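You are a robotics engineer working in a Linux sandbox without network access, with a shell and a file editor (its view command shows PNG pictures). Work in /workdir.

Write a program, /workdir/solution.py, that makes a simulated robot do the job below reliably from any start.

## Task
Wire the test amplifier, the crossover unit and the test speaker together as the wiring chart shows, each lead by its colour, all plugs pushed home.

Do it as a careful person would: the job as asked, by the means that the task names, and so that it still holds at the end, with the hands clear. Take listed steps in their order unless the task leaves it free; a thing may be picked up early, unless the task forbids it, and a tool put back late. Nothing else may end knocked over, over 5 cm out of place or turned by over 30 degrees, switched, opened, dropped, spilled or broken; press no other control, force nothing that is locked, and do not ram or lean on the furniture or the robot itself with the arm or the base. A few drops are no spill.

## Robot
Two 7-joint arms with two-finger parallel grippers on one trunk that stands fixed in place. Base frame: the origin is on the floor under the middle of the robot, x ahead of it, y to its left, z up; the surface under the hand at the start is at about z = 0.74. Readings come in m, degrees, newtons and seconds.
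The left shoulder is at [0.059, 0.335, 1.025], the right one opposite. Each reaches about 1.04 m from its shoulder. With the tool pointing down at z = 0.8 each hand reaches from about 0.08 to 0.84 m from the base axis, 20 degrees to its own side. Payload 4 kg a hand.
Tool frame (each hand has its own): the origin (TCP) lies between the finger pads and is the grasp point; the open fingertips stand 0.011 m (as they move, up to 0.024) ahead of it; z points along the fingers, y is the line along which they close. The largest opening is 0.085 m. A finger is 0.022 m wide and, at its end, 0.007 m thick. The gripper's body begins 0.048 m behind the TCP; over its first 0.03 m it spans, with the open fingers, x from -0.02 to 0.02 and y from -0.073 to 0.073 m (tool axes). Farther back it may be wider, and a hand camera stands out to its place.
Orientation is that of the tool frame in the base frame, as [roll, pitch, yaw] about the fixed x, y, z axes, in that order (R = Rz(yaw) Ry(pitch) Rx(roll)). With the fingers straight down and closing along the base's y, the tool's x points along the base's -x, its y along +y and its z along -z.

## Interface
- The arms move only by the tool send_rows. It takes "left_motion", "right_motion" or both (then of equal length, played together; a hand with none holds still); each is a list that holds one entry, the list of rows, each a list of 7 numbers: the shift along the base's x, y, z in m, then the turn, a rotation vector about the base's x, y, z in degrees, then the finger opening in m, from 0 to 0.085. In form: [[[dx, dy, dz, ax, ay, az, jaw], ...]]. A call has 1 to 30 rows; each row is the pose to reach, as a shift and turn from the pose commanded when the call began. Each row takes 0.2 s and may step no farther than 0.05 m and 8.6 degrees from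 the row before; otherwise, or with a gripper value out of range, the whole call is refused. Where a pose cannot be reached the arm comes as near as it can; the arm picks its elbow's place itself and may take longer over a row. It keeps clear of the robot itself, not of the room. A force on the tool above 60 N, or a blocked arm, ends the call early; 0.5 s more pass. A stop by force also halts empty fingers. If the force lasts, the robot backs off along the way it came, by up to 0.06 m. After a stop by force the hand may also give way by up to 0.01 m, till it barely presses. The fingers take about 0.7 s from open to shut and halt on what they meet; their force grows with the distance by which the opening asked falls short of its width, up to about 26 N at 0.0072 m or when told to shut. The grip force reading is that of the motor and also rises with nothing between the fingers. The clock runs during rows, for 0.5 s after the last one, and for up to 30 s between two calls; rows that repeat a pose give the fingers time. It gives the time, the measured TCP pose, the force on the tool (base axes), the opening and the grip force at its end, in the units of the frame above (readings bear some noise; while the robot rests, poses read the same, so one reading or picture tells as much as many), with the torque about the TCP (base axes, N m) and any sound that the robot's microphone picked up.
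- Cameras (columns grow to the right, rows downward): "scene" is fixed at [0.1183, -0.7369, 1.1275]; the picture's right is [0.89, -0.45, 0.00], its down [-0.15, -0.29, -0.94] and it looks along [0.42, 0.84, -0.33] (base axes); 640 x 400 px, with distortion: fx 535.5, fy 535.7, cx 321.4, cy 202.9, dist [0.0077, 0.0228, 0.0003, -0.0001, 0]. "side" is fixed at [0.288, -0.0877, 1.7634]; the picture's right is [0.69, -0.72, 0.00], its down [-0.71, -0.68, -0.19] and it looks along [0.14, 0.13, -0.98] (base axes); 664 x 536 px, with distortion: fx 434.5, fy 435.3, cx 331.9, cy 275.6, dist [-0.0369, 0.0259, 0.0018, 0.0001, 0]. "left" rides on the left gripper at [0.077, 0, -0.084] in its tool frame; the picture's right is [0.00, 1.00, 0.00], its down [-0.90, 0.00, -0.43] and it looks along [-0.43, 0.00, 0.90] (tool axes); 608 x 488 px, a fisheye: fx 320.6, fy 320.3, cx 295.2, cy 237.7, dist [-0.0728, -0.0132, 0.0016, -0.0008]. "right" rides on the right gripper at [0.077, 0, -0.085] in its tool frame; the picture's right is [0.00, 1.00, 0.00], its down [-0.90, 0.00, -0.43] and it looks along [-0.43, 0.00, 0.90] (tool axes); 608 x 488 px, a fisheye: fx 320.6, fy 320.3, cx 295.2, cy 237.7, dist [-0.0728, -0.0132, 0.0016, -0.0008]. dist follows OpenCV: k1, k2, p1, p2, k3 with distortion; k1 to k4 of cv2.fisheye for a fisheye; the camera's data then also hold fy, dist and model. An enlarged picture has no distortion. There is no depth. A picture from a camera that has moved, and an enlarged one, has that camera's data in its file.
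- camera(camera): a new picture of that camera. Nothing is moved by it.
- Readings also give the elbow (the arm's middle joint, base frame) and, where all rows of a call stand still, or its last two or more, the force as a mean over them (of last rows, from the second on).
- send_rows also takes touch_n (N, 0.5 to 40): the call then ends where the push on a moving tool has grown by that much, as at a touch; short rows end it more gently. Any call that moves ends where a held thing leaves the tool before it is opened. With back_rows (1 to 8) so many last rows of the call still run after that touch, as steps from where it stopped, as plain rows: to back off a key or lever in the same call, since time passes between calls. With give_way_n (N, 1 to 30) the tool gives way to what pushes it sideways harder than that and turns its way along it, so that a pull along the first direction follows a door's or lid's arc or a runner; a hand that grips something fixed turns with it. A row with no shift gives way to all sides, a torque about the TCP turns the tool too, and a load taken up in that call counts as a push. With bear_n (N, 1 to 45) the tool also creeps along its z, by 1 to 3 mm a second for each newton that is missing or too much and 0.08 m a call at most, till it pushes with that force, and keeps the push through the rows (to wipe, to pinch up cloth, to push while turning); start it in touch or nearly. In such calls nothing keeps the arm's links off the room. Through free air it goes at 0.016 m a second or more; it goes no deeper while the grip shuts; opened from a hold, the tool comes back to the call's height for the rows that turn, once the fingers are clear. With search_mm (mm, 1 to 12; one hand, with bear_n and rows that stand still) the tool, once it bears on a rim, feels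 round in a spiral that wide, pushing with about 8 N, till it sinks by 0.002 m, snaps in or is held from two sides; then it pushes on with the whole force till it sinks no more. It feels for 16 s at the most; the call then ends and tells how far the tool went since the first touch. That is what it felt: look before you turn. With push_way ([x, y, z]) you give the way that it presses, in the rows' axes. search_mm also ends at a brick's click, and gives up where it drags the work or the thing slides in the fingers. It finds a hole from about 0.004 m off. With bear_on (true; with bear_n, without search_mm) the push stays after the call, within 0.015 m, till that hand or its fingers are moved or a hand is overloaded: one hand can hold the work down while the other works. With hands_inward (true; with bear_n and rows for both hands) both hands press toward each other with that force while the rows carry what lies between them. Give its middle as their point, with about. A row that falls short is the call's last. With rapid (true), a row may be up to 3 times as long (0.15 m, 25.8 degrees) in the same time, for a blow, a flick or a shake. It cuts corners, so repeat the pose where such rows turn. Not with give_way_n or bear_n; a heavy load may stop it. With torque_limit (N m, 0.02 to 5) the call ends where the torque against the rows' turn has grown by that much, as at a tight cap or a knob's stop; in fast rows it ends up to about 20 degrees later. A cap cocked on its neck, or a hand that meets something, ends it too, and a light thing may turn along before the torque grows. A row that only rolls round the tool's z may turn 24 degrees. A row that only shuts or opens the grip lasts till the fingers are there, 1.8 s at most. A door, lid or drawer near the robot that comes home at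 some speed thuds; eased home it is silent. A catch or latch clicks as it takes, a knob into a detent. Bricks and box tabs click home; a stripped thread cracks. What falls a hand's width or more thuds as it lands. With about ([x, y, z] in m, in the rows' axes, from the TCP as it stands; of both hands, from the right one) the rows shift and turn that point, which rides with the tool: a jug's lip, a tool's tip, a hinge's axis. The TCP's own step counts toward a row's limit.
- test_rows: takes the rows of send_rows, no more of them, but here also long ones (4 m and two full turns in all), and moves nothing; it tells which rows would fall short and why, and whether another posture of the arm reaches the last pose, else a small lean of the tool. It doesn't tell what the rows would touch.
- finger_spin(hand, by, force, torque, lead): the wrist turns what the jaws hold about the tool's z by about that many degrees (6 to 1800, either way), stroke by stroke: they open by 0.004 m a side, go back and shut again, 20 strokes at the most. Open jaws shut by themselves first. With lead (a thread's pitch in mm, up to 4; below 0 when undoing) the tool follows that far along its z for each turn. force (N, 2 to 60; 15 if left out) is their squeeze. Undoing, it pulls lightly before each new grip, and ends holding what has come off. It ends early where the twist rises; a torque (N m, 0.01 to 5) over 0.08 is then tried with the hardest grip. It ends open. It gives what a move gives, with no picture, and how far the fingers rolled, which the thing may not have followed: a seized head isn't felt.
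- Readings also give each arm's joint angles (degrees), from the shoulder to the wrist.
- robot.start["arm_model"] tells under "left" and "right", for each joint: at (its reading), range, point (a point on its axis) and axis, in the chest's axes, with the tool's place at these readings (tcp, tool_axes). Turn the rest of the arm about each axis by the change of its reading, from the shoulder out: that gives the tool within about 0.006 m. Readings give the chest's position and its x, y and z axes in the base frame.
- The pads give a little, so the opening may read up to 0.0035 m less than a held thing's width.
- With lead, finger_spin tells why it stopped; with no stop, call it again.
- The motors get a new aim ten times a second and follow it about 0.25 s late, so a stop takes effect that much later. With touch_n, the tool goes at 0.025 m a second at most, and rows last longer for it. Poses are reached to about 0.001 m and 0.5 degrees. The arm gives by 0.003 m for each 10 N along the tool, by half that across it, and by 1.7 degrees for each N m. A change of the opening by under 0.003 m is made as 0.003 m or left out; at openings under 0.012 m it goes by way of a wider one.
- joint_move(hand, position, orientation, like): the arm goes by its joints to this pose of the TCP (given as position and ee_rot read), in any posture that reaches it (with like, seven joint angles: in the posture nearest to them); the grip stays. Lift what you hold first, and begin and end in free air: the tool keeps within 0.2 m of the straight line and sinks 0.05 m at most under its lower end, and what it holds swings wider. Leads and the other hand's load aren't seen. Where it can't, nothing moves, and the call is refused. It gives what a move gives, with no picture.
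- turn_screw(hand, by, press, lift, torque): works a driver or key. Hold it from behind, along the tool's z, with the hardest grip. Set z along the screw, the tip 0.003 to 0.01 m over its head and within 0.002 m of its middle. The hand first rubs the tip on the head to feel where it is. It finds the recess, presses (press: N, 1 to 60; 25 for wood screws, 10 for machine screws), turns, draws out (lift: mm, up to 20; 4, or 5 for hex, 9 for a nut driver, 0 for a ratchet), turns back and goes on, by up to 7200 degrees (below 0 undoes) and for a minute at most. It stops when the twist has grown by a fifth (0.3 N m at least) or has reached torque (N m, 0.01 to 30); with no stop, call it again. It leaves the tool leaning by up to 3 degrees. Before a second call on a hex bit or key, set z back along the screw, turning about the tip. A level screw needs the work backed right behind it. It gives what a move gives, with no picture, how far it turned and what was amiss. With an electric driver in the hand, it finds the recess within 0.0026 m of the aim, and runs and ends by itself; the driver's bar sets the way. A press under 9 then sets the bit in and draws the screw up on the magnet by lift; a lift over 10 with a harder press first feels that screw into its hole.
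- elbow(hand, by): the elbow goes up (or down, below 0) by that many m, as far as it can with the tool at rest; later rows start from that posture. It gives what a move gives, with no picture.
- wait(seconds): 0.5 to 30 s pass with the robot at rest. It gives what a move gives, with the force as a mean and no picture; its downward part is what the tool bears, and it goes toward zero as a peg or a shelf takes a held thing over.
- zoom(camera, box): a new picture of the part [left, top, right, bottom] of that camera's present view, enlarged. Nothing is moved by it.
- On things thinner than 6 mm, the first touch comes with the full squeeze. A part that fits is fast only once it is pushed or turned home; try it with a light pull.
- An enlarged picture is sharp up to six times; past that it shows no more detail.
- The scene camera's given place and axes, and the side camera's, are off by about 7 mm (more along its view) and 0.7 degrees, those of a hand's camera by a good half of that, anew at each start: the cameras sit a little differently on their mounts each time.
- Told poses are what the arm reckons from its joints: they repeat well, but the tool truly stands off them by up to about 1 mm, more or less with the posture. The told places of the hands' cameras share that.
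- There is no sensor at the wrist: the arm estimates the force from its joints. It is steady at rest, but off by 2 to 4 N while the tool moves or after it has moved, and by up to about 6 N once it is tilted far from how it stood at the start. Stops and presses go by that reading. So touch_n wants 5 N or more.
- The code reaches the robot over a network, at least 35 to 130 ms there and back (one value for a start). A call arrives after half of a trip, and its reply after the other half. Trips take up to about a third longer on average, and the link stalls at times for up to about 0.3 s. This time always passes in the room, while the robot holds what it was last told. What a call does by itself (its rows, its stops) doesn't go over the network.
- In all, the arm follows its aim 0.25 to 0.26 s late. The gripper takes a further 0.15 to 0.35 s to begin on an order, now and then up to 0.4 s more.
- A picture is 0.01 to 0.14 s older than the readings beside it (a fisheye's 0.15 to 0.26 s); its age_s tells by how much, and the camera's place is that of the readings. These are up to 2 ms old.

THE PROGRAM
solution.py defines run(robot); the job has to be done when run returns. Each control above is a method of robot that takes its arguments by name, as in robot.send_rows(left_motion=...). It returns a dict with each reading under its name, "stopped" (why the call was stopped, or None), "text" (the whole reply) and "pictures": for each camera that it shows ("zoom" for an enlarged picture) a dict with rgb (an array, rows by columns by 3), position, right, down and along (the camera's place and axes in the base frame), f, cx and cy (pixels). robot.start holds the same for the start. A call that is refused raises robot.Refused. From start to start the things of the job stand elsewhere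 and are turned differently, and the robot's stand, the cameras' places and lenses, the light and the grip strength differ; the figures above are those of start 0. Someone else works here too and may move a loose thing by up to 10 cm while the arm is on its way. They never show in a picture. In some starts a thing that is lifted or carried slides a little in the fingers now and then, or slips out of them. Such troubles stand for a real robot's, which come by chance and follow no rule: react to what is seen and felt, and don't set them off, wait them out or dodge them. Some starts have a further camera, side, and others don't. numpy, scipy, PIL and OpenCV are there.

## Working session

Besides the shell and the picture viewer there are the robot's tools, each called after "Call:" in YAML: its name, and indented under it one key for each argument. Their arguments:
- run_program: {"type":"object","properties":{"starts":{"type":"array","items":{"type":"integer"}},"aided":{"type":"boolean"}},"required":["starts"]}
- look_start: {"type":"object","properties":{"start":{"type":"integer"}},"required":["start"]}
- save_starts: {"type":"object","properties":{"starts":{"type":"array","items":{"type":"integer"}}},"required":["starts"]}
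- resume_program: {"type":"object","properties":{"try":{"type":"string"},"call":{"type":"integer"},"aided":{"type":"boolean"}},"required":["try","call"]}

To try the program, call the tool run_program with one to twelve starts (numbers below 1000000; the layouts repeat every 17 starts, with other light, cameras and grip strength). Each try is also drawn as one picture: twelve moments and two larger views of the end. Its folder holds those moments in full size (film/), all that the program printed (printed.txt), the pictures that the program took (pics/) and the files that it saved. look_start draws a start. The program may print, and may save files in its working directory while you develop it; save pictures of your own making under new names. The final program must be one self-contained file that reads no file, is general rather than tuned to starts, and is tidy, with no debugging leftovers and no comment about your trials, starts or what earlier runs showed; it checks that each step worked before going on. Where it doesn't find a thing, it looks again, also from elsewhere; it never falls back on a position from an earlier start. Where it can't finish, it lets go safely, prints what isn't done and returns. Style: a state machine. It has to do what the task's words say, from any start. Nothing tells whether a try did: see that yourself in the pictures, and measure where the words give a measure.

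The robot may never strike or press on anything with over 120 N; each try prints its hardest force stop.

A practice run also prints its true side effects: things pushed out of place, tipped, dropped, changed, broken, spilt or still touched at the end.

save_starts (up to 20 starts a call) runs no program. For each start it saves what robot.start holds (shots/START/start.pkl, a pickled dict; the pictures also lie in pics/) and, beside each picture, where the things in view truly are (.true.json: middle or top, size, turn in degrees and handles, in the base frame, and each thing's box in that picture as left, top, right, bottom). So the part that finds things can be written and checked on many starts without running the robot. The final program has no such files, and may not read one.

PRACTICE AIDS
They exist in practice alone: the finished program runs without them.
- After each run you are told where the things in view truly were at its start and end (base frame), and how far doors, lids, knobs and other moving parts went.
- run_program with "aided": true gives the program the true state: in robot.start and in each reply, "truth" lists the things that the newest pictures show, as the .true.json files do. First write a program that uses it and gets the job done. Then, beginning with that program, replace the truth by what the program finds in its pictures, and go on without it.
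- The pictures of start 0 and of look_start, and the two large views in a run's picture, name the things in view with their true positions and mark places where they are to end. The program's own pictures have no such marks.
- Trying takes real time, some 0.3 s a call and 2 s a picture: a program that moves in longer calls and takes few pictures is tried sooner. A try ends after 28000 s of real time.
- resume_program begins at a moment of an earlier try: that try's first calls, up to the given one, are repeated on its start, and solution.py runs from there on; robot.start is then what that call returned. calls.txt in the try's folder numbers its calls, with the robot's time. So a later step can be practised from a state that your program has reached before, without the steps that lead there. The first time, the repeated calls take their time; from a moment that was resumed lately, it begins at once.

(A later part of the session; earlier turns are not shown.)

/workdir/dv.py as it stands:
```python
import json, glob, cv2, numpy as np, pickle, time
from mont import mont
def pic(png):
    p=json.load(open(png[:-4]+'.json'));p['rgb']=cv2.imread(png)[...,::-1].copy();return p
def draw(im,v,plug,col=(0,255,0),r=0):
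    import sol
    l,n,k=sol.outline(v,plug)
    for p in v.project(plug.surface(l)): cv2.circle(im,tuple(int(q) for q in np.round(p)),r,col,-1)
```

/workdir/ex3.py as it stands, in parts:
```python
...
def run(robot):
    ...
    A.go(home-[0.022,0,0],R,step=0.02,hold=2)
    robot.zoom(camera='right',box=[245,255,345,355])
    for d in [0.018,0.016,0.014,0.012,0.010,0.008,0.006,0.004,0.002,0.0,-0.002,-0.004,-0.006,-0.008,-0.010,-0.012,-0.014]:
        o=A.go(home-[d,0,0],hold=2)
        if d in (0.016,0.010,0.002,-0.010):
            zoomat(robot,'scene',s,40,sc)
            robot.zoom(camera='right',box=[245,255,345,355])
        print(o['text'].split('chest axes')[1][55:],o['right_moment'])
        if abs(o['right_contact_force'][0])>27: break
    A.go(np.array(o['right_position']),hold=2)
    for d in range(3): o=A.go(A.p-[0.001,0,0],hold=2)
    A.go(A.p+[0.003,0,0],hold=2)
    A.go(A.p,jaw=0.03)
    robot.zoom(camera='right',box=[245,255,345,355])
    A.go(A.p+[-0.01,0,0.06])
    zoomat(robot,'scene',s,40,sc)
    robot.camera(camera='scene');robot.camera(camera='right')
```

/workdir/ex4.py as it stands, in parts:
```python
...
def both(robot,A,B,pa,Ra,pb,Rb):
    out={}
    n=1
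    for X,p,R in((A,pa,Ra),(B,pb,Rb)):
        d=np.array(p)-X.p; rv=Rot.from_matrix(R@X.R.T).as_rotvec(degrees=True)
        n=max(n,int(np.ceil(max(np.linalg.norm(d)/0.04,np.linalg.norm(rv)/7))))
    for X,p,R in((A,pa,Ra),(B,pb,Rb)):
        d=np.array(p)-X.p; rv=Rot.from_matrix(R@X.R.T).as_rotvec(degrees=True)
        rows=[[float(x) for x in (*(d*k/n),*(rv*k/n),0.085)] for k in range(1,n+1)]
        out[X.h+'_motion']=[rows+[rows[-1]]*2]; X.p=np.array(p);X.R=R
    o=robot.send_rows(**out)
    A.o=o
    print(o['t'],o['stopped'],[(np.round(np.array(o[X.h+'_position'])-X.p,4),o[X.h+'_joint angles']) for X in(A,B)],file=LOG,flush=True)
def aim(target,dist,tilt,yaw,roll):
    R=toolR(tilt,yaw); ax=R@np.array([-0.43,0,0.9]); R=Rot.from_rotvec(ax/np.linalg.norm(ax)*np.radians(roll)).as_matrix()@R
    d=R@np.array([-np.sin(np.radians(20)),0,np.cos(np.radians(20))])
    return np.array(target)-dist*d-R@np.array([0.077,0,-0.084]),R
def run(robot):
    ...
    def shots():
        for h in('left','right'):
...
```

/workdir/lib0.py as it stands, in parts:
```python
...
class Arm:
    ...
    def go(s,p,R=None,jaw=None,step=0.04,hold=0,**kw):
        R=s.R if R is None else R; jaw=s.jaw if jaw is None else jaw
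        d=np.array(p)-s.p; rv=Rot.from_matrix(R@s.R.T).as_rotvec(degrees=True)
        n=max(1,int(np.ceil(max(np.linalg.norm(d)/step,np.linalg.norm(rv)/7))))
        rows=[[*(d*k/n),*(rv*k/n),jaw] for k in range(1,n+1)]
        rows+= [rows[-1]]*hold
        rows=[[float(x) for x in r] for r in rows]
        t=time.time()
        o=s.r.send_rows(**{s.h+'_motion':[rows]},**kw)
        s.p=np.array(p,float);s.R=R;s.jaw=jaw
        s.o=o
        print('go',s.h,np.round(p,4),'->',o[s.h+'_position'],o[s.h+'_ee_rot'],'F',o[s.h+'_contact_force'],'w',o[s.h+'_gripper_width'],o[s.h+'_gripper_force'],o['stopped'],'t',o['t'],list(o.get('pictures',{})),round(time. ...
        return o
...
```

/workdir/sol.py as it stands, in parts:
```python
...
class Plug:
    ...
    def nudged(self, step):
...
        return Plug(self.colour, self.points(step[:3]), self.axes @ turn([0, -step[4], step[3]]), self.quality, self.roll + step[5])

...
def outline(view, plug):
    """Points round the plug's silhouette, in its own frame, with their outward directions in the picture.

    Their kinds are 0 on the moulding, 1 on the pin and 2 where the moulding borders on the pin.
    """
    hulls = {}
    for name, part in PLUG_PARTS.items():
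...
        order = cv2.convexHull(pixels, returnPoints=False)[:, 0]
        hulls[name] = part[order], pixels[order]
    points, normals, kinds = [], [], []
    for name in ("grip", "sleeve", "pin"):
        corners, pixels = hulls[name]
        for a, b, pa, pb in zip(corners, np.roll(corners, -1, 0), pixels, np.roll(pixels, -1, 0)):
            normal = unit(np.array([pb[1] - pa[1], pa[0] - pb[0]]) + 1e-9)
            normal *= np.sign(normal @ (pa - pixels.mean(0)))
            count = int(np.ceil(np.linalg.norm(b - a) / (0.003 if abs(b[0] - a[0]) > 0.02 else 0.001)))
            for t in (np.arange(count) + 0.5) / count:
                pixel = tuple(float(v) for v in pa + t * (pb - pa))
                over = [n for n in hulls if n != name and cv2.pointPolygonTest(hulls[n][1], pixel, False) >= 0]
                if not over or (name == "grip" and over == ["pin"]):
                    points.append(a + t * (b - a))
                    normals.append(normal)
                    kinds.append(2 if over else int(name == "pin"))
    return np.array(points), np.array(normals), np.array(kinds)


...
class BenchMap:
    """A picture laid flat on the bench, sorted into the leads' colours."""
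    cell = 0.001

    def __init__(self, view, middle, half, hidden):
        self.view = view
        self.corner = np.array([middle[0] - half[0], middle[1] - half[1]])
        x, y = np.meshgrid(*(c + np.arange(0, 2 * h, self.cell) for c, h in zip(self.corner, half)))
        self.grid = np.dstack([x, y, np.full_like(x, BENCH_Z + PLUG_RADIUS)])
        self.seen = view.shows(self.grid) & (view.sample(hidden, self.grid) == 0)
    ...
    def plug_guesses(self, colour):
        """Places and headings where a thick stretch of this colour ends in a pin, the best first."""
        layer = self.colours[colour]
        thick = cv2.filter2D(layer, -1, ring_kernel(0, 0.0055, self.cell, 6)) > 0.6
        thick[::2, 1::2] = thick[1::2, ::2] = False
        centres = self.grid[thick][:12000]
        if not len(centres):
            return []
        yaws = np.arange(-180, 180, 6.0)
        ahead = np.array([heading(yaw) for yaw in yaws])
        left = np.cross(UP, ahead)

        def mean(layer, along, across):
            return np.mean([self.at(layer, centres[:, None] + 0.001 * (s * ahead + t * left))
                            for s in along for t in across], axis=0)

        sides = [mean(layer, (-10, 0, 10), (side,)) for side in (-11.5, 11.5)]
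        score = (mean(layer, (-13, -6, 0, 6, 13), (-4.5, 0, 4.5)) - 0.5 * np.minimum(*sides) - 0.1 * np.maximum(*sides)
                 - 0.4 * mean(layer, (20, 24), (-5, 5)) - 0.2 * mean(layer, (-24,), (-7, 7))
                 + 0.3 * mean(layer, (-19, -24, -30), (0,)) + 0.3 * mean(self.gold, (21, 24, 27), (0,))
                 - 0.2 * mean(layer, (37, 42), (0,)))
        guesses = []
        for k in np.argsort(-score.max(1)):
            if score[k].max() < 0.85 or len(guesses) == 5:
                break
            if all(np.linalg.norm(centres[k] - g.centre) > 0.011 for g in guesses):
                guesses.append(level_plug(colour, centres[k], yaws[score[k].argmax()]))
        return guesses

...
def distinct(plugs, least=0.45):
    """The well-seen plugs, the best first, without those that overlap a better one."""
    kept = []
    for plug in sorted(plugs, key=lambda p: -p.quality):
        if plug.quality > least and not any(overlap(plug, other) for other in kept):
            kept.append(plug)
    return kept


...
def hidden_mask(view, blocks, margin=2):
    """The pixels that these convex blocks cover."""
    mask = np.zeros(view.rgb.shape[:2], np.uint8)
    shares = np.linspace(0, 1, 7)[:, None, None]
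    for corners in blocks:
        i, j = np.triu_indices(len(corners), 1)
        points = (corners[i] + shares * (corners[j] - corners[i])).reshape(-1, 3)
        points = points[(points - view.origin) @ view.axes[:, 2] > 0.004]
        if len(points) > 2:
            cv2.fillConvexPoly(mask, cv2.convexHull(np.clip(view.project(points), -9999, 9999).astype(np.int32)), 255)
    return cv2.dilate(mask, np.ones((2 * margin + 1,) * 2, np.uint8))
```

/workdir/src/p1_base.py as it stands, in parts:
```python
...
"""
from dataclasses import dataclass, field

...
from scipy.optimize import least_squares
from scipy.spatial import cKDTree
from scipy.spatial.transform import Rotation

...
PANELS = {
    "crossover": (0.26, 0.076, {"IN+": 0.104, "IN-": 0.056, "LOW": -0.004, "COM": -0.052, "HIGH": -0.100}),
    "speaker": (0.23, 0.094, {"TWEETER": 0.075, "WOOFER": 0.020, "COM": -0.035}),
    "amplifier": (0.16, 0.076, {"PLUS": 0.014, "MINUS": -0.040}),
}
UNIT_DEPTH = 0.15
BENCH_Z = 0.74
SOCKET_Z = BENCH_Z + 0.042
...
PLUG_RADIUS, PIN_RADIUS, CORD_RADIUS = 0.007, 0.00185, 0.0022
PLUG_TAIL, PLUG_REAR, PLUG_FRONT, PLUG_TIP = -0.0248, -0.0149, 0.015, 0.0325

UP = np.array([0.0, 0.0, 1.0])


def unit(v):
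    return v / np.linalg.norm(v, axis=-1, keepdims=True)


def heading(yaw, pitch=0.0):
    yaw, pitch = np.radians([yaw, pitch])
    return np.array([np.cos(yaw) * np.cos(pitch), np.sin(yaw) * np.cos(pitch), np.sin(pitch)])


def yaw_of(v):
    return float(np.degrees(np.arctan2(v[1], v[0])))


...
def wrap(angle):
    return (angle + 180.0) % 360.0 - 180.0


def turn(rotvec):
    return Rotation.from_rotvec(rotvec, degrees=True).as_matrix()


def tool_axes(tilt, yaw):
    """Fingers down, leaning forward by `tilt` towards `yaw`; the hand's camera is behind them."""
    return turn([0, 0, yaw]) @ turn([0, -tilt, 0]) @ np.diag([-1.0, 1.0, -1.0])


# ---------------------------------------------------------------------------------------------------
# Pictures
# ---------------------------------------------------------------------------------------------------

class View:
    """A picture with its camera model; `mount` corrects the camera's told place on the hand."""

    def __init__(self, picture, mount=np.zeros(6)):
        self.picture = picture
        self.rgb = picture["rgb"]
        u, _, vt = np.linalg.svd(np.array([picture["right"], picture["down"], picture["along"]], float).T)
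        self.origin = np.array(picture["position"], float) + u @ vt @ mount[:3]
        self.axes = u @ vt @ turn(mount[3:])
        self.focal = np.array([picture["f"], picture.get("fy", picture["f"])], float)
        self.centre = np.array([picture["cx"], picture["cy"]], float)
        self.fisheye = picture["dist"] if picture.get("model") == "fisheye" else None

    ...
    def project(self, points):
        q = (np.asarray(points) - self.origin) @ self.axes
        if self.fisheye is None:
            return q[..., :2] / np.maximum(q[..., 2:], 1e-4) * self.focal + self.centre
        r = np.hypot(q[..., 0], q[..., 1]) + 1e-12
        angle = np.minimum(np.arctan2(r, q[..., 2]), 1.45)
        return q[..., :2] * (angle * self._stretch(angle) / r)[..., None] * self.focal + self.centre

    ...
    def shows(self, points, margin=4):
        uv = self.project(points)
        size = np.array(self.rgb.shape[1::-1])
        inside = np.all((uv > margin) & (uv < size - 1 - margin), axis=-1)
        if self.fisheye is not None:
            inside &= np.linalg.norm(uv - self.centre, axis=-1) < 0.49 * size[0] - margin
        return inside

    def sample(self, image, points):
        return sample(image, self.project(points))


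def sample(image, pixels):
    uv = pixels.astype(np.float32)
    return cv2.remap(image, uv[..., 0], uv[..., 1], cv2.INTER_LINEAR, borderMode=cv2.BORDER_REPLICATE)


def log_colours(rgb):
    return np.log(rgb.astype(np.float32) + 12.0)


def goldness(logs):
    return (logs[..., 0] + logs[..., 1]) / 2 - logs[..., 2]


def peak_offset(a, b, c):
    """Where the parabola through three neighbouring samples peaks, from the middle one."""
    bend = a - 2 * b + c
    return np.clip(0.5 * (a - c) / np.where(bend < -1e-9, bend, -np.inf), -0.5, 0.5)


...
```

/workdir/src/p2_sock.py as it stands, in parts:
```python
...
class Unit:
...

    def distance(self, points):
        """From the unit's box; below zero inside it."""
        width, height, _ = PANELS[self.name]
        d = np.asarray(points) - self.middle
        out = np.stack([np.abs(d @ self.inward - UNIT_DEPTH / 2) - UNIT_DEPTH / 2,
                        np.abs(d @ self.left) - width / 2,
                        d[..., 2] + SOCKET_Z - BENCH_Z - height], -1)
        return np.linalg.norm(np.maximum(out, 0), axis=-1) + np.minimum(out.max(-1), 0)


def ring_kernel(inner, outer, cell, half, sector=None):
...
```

View /workdir/view/a.png

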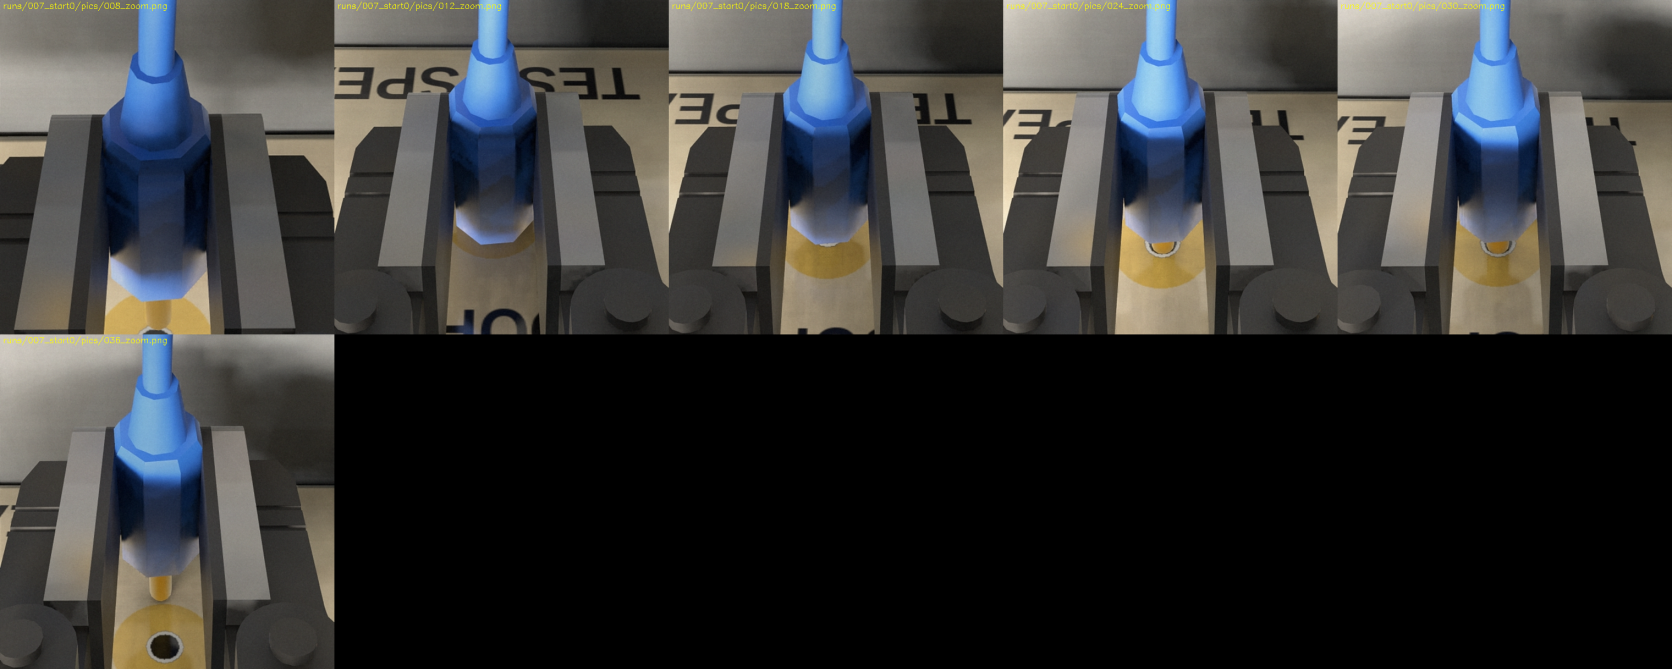

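```bash
cd /workdir; cat > src/p3_plug.py <<'E'


# ---------------------------------------------------------------------------------------------------
# Plugs and cords
# ---------------------------------------------------------------------------------------------------

# Each colour's difference from grey, as (log red - log green, goldness).
TINTS = {"red": (1.1, 0.68), "green": (-0.68, 0.15), "blue": (-0.48, -0.75), "yellow": (0.08, 0.8)}


@dataclass(eq=False)
class Plug:
    colour: str
    centre: np.ndarray
    axes: np.ndarray        # columns: towards the pin, to its left, up
    roll: float = 0.0       # of its eight flats
    pin_shows: bool = True
    quality: float = 0.0    # the share of its outline that pictures bear out

    @property
    def along(self):
        return self.axes[:, 0]

    @property
    def yaw(self):
        return yaw_of(self.along)

    @property
    def tip(self):
        return self.centre + PLUG_TIP * self.along

    @property
    def tail(self):
        return self.centre + PLUG_TAIL * self.along

    def points(self, local):
        return self.centre + np.asarray(local) @ self.axes.T

    def surface(self, local):
        return self.points(local @ turn([self.roll, 0, 0]).T)

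    def nudged(self, step):
        """Shifted along its own axes by step[:3], turned left by step[3], nose up by step[4], rolled by step[5]."""
        return replace(self, centre=self.points(step[:3]), axes=self.axes @ turn([0, -step[4], step[3]]),
                       roll=self.roll + step[5])

    def carried(self, position, axes):
        return replace(self, centre=position + axes @ self.centre, axes=axes @ self.axes)

    def relative_to(self, position, axes):
        return self.carried(-axes.T @ position, axes.T)

    def blocks(self):
        return [self.surface(part) for part in PLUG_PARTS.values()]


def level_plug(colour, centre, yaw):
    return Plug(colour, np.asarray(centre, float), turn([0, 0, yaw]))


def turned_part(stations, corners):
    angles = (np.arange(corners) + 0.5) * 2 * np.pi / corners
    return np.array([[s, r * np.cos(a), r * np.sin(a)] for s, r in stations for a in angles])


PLUG_PARTS = {
    "grip": turned_part([(PLUG_REAR, 0.006), (PLUG_REAR + 0.0022, PLUG_RADIUS), (PLUG_FRONT, PLUG_RADIUS)], 8),
    "sleeve": turned_part([(PLUG_TAIL, 0.003), (PLUG_REAR, 0.0045)], 16),
    "pin": turned_part([(PLUG_FRONT, PIN_RADIUS), (PLUG_TIP - 0.002, PIN_RADIUS), (PLUG_TIP, 0.0008)], 16),
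    "cord": turned_part([(PLUG_TAIL - 0.012, CORD_RADIUS), (PLUG_TAIL, CORD_RADIUS)], 16),
}


def outline(view, plug):
    """Points round the plug's silhouette, in its own frame, with their outward directions in the picture.

    Their kinds are 0 on the moulding, 1 on the pin and 2 where the moulding borders on the pin.
    """
    hulls = {}
    for name, part in PLUG_PARTS.items():
        pixels = view.project(plug.surface(part)).astype(np.float32)
        order = cv2.convexHull(pixels, returnPoints=False)[:, 0]
        hulls[name] = part[order], pixels[order]
    points, normals, kinds = [], [], []
    for name in ("grip", "sleeve", "pin") if plug.pin_shows else ("grip", "sleeve"):
        corners, pixels = hulls[name]
        for a, b, pa, pb in zip(corners, np.roll(corners, -1, 0), pixels, np.roll(pixels, -1, 0)):
            normal = unit(np.array([pb[1] - pa[1], pa[0] - pb[0]]) + 1e-9)
            normal *= np.sign(normal @ (pa - pixels.mean(0)))
            count = int(np.ceil(np.linalg.norm(b - a) / (0.003 if abs(b[0] - a[0]) > 0.02 else 0.001)))
            for t in (np.arange(count) + 0.5) / count:
                pixel = tuple(float(v) for v in pa + t * (pb - pa))
                over = [n for n in hulls if n != name and cv2.pointPolygonTest(hulls[n][1], pixel, False) >= 0]
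                if not over or (name == "grip" and over == ["pin"]):
                    points.append(a + t * (b - a))
                    normals.append(normal)
                    kinds.append(2 if over else int(name == "pin"))
    return np.array(points), np.array(normals), np.array(kinds)


class Sight:
    """A picture as three channels, one for each kind of outline point, that are higher inside a plug than outside."""

    def __init__(self, view, colour):
        self.view = view
        logs = cv2.GaussianBlur(log_colours(view.rgb), (0, 0), 0.8)
        gold = goldness(logs)
        if colour == "black":
            body = -0.8 * logs.mean(-1)
        else:
            red, yellow = np.array(TINTS[colour]) / np.dot(TINTS[colour], TINTS[colour])
            body = float(red) * (logs[..., 0] - logs[..., 1]) + float(yellow) * gold
        self.channels = np.dstack([body, 1.6 * gold, logs.mean(-1) if colour == "yellow" else -1.6 * gold])


class Edges:
    """The picture's edges within `reach` of a plug's outline."""

    def __init__(self, sight, plug, reach):
        self.view = view = sight.view
        self.local, self.normals, self.kinds = outline(view, plug)
        self.per_metre = per_metre = view.focal[0] / np.linalg.norm(plug.centre - view.origin)
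        cell = max(0.5, 0.0001 * per_metre)
        width = int(round(max(1.5, 0.0005 * per_metre) / cell))
        count = int(np.ceil(reach * per_metre / cell))
        offsets = np.arange(-count - width, count + width + 1) * cell
        points, rows = plug.surface(self.local), np.arange(len(self.kinds))
        pixels = view.project(points)
        profile = sample(sight.channels, pixels[:, None] + offsets[:, None] * self.normals[:, None])[rows, :, self.kinds]
        steps = ndimage.correlate1d(profile, np.r_[np.ones(width), 0, -np.ones(width)] / width, axis=1)
        offsets, steps = offsets[width:-width], steps[:, width:-width]
        best = np.argmax((steps * np.exp(-0.5 * (offsets / (reach * per_metre)) ** 2))[:, 1:-1], axis=1) + 1
        shift = offsets[best] + cell * peak_offset(*(steps[rows, best + k] for k in (-1, 0, 1)))
        self.pixels = pixels + shift[:, None] * self.normals
        self.strength = np.clip(steps[rows, best] / 0.3, 0, 1) * view.shows(points)
        self.noise = max(0.7, 0.00012 * per_metre, 0.15 * reach * per_metre)

    def misses(self, plug):
        return np.sum((self.view.project(plug.surface(self.local)) - self.pixels) * self.normals, axis=1)

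    def residuals(self, plug):
        miss = self.misses(plug) / self.noise
        return 0.5 * self.strength * np.sign(miss) * np.sqrt(2 * np.log1p(miss ** 2 / 2))

    def agreement(self, plug):
        agree = np.minimum(2 * self.strength, 1) * (np.abs(self.misses(plug)) < max(1.3, 0.0004 * self.per_metre))
        if not plug.pin_shows or not (self.kinds > 0).any():
            return float(agree.mean())
        return float(0.6 * agree[self.kinds == 0].mean() + 0.4 * agree[self.kinds > 0].mean())


def fit_plug(sights, guess, spread, start=np.zeros(6), reaches=(0.003, 0.002, 0.001, 0.001)):
    """Lay the plug's outline on the pictures' edges; `spread` is how far it may be from `guess` (see nudged)."""
    spread = np.asarray(spread, float)
    x = np.asarray(start) / spread
    for reach in reaches:
        edges = [Edges(sight, guess.nudged(x * spread), reach) for sight in sights]

        def residuals(x):
            plug = guess.nudged(x * spread)
            return np.concatenate([e.residuals(plug) for e in edges] + [x])

        x = least_squares(residuals, x, method="lm", xtol=1e-3).x
    plug = guess.nudged(x * spread)
    return replace(plug, quality=min(e.agreement(plug) for e in edges))


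def best_fit(sights, guess, spread, starts):
    return max((fit_plug(sights, guess, spread, start) for start in starts), key=lambda plug: plug.quality)


class BenchMap:
    """A picture laid flat on the bench, sorted into the leads' colours."""
    cell = 0.001

    def __init__(self, view, middle, half, hiding):
        self.view = view
        self.corner = np.array([middle[0] - half[0], middle[1] - half[1]])
        x, y = np.meshgrid(*(c + np.arange(0, 2 * h, self.cell) for c, h in zip(self.corner, half)))
        self.grid = np.dstack([x, y, np.full_like(x, BENCH_Z + PLUG_RADIUS)])
        self.seen = view.shows(self.grid) & (view.sample(covered_pixels(view, hiding), self.grid) == 0)
        blur = max(0.6, 0.4 * self.cell * view.focal[0] / (view.origin[2] - BENCH_Z))
        logs = view.sample(cv2.GaussianBlur(log_colours(view.rgb), (0, 0), blur), self.grid)
        tint = np.dstack([logs[..., 0] - logs[..., 1], goldness(logs)])
        grey = self.seen & (np.linalg.norm(tint, axis=-1) < 0.25)
        if grey.any():
            tint -= np.median(tint[grey], axis=0)
        self.colours = {}
        for colour, (red, yellow) in TINTS.items():
            like = tint[..., 0] * red + tint[..., 1] * yellow - 1.4 * np.abs(tint[..., 0] * yellow - tint[..., 1] * red)
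            self.colours[colour] = np.clip((like / (red ** 2 + yellow ** 2) - 0.15) / 0.25, 0, 1) * self.seen
        light = logs.mean(-1)
        around = cv2.morphologyEx(light, cv2.MORPH_CLOSE, cv2.getStructuringElement(cv2.MORPH_ELLIPSE, (41, 41)))
        plain = np.clip((0.4 - np.linalg.norm(tint, axis=-1)) / 0.15, 0, 1)
        self.colours["black"] = np.clip((around - light - 0.3) / 0.3, 0, 1) * plain * self.seen
        self.gold = np.clip((tint[..., 1] - np.abs(tint[..., 0] - 0.1) - 0.05) / 0.2, 0, 1) * self.seen

    def at(self, layer, points):
        return sample(np.asarray(layer, np.float32), (points[..., :2] - self.corner) / self.cell)

    def plug_guesses(self, colour):
        """Places and headings where a thick stretch of this colour ends in a pin, the best first."""
        layer = self.colours[colour]
        thick = cv2.filter2D(layer, -1, ring_kernel(0, 0.0055, self.cell, 6)) > 0.6
        thick[::2, 1::2] = thick[1::2, ::2] = False
        centres = self.grid[thick][:12000]
        if not len(centres):
            return []
        yaws = np.arange(-180, 180, 6.0)
        ahead = np.array([heading(yaw) for yaw in yaws])
        left = np.cross(UP, ahead)

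        def mean(layer, along, across):
            return np.mean([self.at(layer, centres[:, None] + 0.001 * (s * ahead + t * left))
                            for s in along for t in across], axis=0)

        sides = [mean(layer, (-10, 0, 10), (side,)) for side in (-11, 11)]
        score = (mean(layer, (-12, -6, 0, 6, 13), (-4.2, 0, 4.2)) - 0.5 * np.minimum(*sides) - 0.1 * np.maximum(*sides)
                 - 0.4 * mean(layer, (20, 24), (-5, 5)) - 0.2 * mean(layer, (-23,), (-7, 7))
                 + 0.3 * mean(layer, (-18, -23, -29), (0,)) + 0.3 * mean(self.gold, (21, 25, 29), (0,))
                 - 0.2 * mean(layer, (38, 43), (0,)))
        guesses = []
        for k in np.argsort(-score.max(1)):
            if score[k].max() < 0.85 or len(guesses) == 5:
                break
            if all(np.linalg.norm(centres[k] - g.centre) > 0.011 for g in guesses):
                guesses.append(level_plug(colour, centres[k], yaws[score[k].argmax()]))
        return guesses

    def plugs(self, colour):
        guesses = self.plug_guesses(colour)
        sights = [Sight(self.view, colour)] if guesses else []
        return distinct([fit_plug(sights, guess, [0.004, 0.004, 0.001, 8, 2, 1]) for guess in guesses])


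def covered_pixels(view, blocks, margin=2):
    """The pixels that these convex blocks cover."""
    mask = np.zeros(view.rgb.shape[:2], np.uint8)
    for corners in blocks:
        points = skin(corners)
        points = points[(points - view.origin) @ view.axes[:, 2] > 0.004]
        if len(points) > 2:
            cv2.fillConvexPoly(mask, cv2.convexHull(np.clip(view.project(points), -9999, 9999).astype(np.int32)), 255)
    return cv2.dilate(mask, np.ones((2 * margin + 1,) * 2, np.uint8))


def distinct(plugs, least=0.45):
    """The well-seen plugs, the best first, without those that overlap a better one."""
    kept = []
    for plug in sorted(plugs, key=lambda p: -p.quality):
        if plug.quality > least and not any(overlap(plug, other) for other in kept):
            kept.append(plug)
    return kept


def overlap(a, b):
    along, across, _ = np.abs(a.axes.T @ (b.centre - a.centre))
    return a.colour == b.colour and along < 0.028 and across < 0.011
E
cat > src/p4_hand.py <<'E'


# ---------------------------------------------------------------------------------------------------
# The hands
# ---------------------------------------------------------------------------------------------------

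TILT = 15.0             # keeps the knuckles off the panels
FINGER_TIP = 0.0243     # ahead of the tool point, with the fingers nearly shut
FINGER_WIDTH, FINGER_THICKNESS = 0.022, 0.007
OPEN = 0.085


@dataclass(frozen=True, eq=False)
class Pose:
    position: np.ndarray
    tilt: float
    yaw: float
    opening: float = OPEN

    @property
    def axes(self):
        return tool_axes(self.tilt, self.yaw)

    def shifted(self, by):
        return replace(self, position=self.position + by)

    def towards(self, other, share):
        return Pose(self.position + share * (other.position - self.position), self.tilt + share * (other.tilt - self.tilt),
                    self.yaw + share * (other.yaw - self.yaw), other.opening)

    def blocks(self):
        """The gripper and its camera as convex blocks."""
        tip, gap = FINGER_TIP - 0.013 * (self.opening / OPEN) ** 3, max(self.opening / 2, PLUG_RADIUS)
        blocks = [block((-0.02, 0.02), (-0.04, 0.04), (-0.048, -0.08)),
                  block((-0.04, 0.04), (-0.045, 0.045), (-0.075, -0.14))]
        for flip in np.array([[1, -1, 1], [1, 1, 1]]):
            blocks += [flip * block((-0.011, 0.011), (gap, gap + 0.0075), (tip - 0.038, tip)),
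                       flip * np.vstack([block((-0.008, 0.008), (gap, gap + 0.013), (tip - 0.008,)),
                                         block((-0.0135, 0.0135), (gap, gap + 0.016), (tip - 0.038,))]),
                       flip * np.vstack([block((-0.0135, 0.0135), (gap, gap + 0.016), (tip - 0.036,)),
                                         block((-0.0195, 0.0195), (gap, gap + 0.036), (tip - 0.05,)),
                                         block((-0.0195, 0.0195), (0.0, 0.064 + 0.2 * gap), (-0.062, -0.085))])]
        blocks.append(block((0.058, 0.104), (-0.02, 0.02), (-0.074, -0.12)))
        return [self.position + corners @ self.axes.T for corners in blocks]


class Hand:
    """One arm: its last readings, the pose that it was told to take (aim) and its camera."""

    def __init__(self, robot, side):
        self.robot, self.side, self.outward = robot, side, 1 if side == "left" else -1
        self.aim = Pose(np.zeros(3), 0.0, 0.0)
        self.read(robot.start)
        self.take_measured_aim()
        self.lens = robot.start["pictures"][side]
        self.mount = np.zeros(6)
        told = View(self.lens)
        self.camera_place, self.camera_axes = self.axes.T @ (told.origin - self.position), self.axes.T @ told.axes

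    def read(self, reply):
        self.position = np.array(reply[self.side + "_position"], float)
        self.axes = Rotation.from_euler("xyz", reply[self.side + "_ee_rot"], degrees=True).as_matrix()
        self.force = np.array(reply[self.side + "_contact_force"], float)
        self.width = reply[self.side + "_gripper_width"]
        self.sounds = " ".join(re.findall(r"heard:(.*)", reply.get("text", "")))

    def take_measured_aim(self):
        yaw = self.aim.yaw + wrap(yaw_of(self.axes[:, 1]) - 90 - self.aim.yaw)
        tilt = np.degrees(np.arctan2(self.axes[:, 2] @ heading(yaw), -self.axes[2, 2]))
        self.aim, self.aim_axes = Pose(self.position, tilt, yaw, self.aim.opening), self.axes

    def off_aim(self):
        angle = np.degrees(Rotation.from_matrix(self.axes @ self.aim_axes.T).magnitude())
        return np.linalg.norm(self.position - self.aim.position) > 0.003 or angle > 2

    def poses_along(self, path, step):
        poses, last = [], self.aim
        for pose in path:
            count = int(np.ceil(max(np.linalg.norm(pose.position - last.position) / step,
                                    np.hypot(pose.tilt - last.tilt, pose.yaw - last.yaw) / 5.5, 1)))
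            poses += [last.towards(pose, (k + 1) / count) for k in range(count)]
            last = pose
        return poses

    def rows(self, poses):
        """The poses as rows; a lean that the hand has taken on is undone over the first of them."""
        lean = Rotation.from_matrix(self.aim.axes.T @ self.aim_axes).as_rotvec(degrees=True)
        rows = []
        for k, pose in enumerate(poses):
            axes = pose.axes @ turn(lean * max(0.0, 1 - 2.5 * (k + 1) / (np.linalg.norm(lean) + 1e-9)))
            rotation = Rotation.from_matrix(axes @ self.aim_axes.T).as_rotvec(degrees=True)
            rows.append([float(v) for v in (*(pose.position - self.aim.position), *rotation, pose.opening)])
        return rows

    def go(self, *path, **options):
        return drive({self: path}, **options)

    def view_ahead(self):
        """What the camera would see from where it is now, without a new picture."""
        right, down, along = (self.axes @ self.camera_axes).T
        place = self.position + self.axes @ self.camera_place
        return View({**self.lens, "position": place, "right": right, "down": down, "along": along}, self.mount)

    def look(self):
        return View(self.robot.camera(camera=self.side)["pictures"][self.side], self.mount)

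    def zoom(self, points):
        """An enlarged picture that holds these points."""
        pixels, size = self.view_ahead().project(points), np.array(self.lens["rgb"].shape[1::-1])
        side = int(np.clip(np.ptp(pixels, axis=0).max(), size[0] / 6, size.min() - 2))
        corner = np.clip((pixels.min(0) + pixels.max(0) - side) / 2, 0, size - 1 - side).astype(int)
        reply = self.robot.zoom(camera=self.side, box=[int(v) for v in (*corner, *(corner + side))])
        return View(reply["pictures"]["zoom"], self.mount)

    def pose_with_camera_at(self, place, tilt, yaw=0.0):
        return Pose(place - tool_axes(tilt, yaw) @ self.camera_place, tilt, yaw)


def drive(paths, step=0.04, hold=0, pressing=False, **options):
    """Move the hands along their paths of poses together; True if they got to the end.

    Unless a hand is `pressing` on something, it has to arrive where it was sent.
    """
    poses = {hand: hand.poses_along(path, step) for hand, path in paths.items()}
    length = max(map(len, poses.values())) + hold
    poses = {hand: own + own[-1:] * (length - len(own)) for hand, own in poses.items()}
    robot = next(iter(paths)).robot
    for first in range(0, length, 30):
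        rows = {hand: hand.rows(own[first:first + 30]) for hand, own in poses.items()}
        reply = robot.send_rows(**{hand.side + "_motion": [own] for hand, own in rows.items()}, **options)
        for hand, own in poses.items():
            hand.aim, hand.aim_axes = own[first:first + 30][-1], turn(rows[hand][-1][3:6]) @ hand.aim_axes
            hand.read(reply)
            dbg("   go", hand.side, hand.aim.position.round(4), round(hand.aim.tilt, 1), round(hand.aim.yaw, 1), hand.aim.opening, "err", ((hand.position - hand.aim.position) * 1e3).round(1), "F", hand.force, "w", hand.width, "t", reply["t"], reply["stopped"] or "", hand.sounds)  # dev
        astray = [hand for hand in paths if reply["stopped"]
                  or (first + 30 >= length and not pressing and hand.off_aim())]
        for hand in astray:
            hand.take_measured_aim()
        if astray:
            return False
    return True
E
python3 - <<'E'
s=open('/workdir/src/p1_base.py').read()
s=s.replace("from dataclasses import dataclass, field","import re\nfrom dataclasses import dataclass, replace")
s=s.replace("from scipy.spatial import cKDTree\n","")
s=s.replace('''UP = np.array([0.0, 0.0, 1.0])
''','''PIN_DEPTH = 0.0163      # of the pin's tip behind the panel, with the plug home
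CORD_LENGTH = 0.39

UP = np.array([0.0, 0.0, 1.0])
def dbg(*a):  # dev
    with open("log.txt", "a") as f: print(*a, file=f)  # dev
''').replace("0.015, 0.0325\n\nPIN","0.015, 0.0325\nPIN")
s=s.replace('''@ np.diag([-1.0, 1.0, -1.0])
''','''@ np.diag([-1.0, 1.0, -1.0])


def block(x, y, z):
    return np.array([[a, b, c] for a in x for b in y for c in z], float)


def skin(corners):
    """Points on and in the convex block with these corners."""
    i, j = np.triu_indices(len(corners), 1)
    return (corners[i] + np.linspace(0, 1, 7)[:, None, None] * (corners[j] - corners[i])).reshape(-1, 3)
''')
open('/workdir/src/p1_base.py','w').write(s)
s=open('/workdir/src/p2_sock.py').read()
s=s.replace('''    def distance(self, points):''','''    def corners(self):
        width, height, _ = PANELS[self.name]
        local = block((0, UNIT_DEPTH), (-width / 2, width / 2), (BENCH_Z - SOCKET_Z, BENCH_Z - SOCKET_Z + height))
        return self.middle + local @ turn([0, 0, self.yaw]).T

    def distance(self, points):''')
if not s.endswith('\n'): s+='\n'
open('/workdir/src/p2_sock.py','w').write(s)
E
cat ex4.py; sed -n 1,60p ba0.py
```

```text
LOG=open('log.txt','w')
def both(robot,A,B,pa,Ra,pb,Rb):
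    out={}
    n=1
    for X,p,R in((A,pa,Ra),(B,pb,Rb)):
        d=np.array(p)-X.p; rv=Rot.from_matrix(R@X.R.T).as_rotvec(degrees=True)
        n=max(n,int(np.ceil(max(np.linalg.norm(d)/0.04,np.linalg.norm(rv)/7))))
    for X,p,R in((A,pa,Ra),(B,pb,Rb)):
        d=np.array(p)-X.p; rv=Rot.from_matrix(R@X.R.T).as_rotvec(degrees=True)
        rows=[[float(x) for x in (*(d*k/n),*(rv*k/n),0.085)] for k in range(1,n+1)]
        out[X.h+'_motion']=[rows+[rows[-1]]*2]; X.p=np.array(p);X.R=R
    o=robot.send_rows(**out)
    A.o=o
    print(o['t'],o['stopped'],[(np.round(np.array(o[X.h+'_position'])-X.p,4),o[X.h+'_joint angles']) for X in(A,B)],file=LOG,flush=True)
def aim(target,dist,tilt,yaw,roll):
    R=toolR(tilt,yaw); ax=R@np.array([-0.43,0,0.9]); R=Rot.from_rotvec(ax/np.linalg.norm(ax)*np.radians(roll)).as_matrix()@R
    d=R@np.array([-np.sin(np.radians(20)),0,np.cos(np.radians(20))])
    return np.array(target)-dist*d-R@np.array([0.077,0,-0.084]),R
def run(robot):
    A=Arm(robot,'left');B=Arm(robot,'right');log=[]
    def shots():
        for h in('left','right'):
            o=robot.camera(camera=h); log.append((h,dict(A.o,truth=o['truth']),o['pictures'][h]))
    both(robot,A,B,[0.46,0.2,0.93],toolR(25,0),[0.46,-0.2,0.93],toolR(25,0)); shots()
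    box=[t for l in log for t in l[1]['truth'] if t['name'] in('test speaker','test amplifier','crossover unit')][0]
    off={'test speaker':-0.25,'test amplifier':0.245,'crossover unit':0.015}[box['name']]
    yaw=np.radians(box['yaw']+90); n=np.array([np.cos(yaw),np.sin(yaw),0]); l=np.array([-n[1],n[0],0])
    c=np.array(box['centre'])-0.075*n-off*l; c[2]=0.782
    print(c,yaw,file=LOG)
    for dist,tilt,yaw,roll in[(0.21,35,0,0),(0.23,30,-35,0),(0.24,20,0,25),(0.24,28,20,-25),(0.26,8,0,0)]:
        pa,Ra=aim(c+0.17*l,dist,tilt,yaw,roll);pb,Rb=aim(c-0.17*l,dist,tilt,-yaw,-roll)
        print(pa,pb,file=LOG)
        both(robot,A,B,pa,Ra,pb,Rb); shots()
    for dy in (0.2,):
        both(robot,A,B,c+dy*l-0.06*n+[0,0,0.13],toolR(0,0),c-dy*l-0.06*n+[0,0,0.13],toolR(0,0)); shots()
    pickle.dump(log,open('log.pkl','wb'))
from dv import *; from sol import *
import sys
for run in sys.argv[1:]:
    log=pickle.load(open(run+'/log.pkl','rb'))
    R=[find_rings(View(l[2])) for l in log]
    P=np.vstack([View(l[2]).on_plane(r,UP*SOCKET_Z,UP) for l,r in zip(log[:2],R)])
    U=match_units(P)
    S=[(l[0],l[2],label_rings(View(l[2]),r,U,0.022)) for l,r in zip(log,R)]
    for sel in (range(7),[0,1,2,4],[0,2,6],[0,2,3,6],[0,2,4,6],[0,2,5],[0,6],[0]):
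        t=time.time()
        U2,M,e=adjust(U,[s for k,s in enumerate(S) if k//2 in sel],{'left':np.zeros(6),'right':np.zeros(6)})
        print(list(sel),round(e,2),*[(m*[1e3,1e3,1e3,1,1,1]).round(1) for m in M.values()],*[((u.middle*1e3).round(1),round(float(u.yaw),1)) for u in list(U2.values())[1:]],round(time.time()-t,1))
        if len(sel)==7:
            for k,(h,p,rs) in enumerate(S):
                for (n,l),px in rs:
                    d=View(p,M[h]).project(U2[n].socket(l))-px
                    if np.linalg.norm(d)>1: print('   out',k,n,l,d.round(1),px.round())
```

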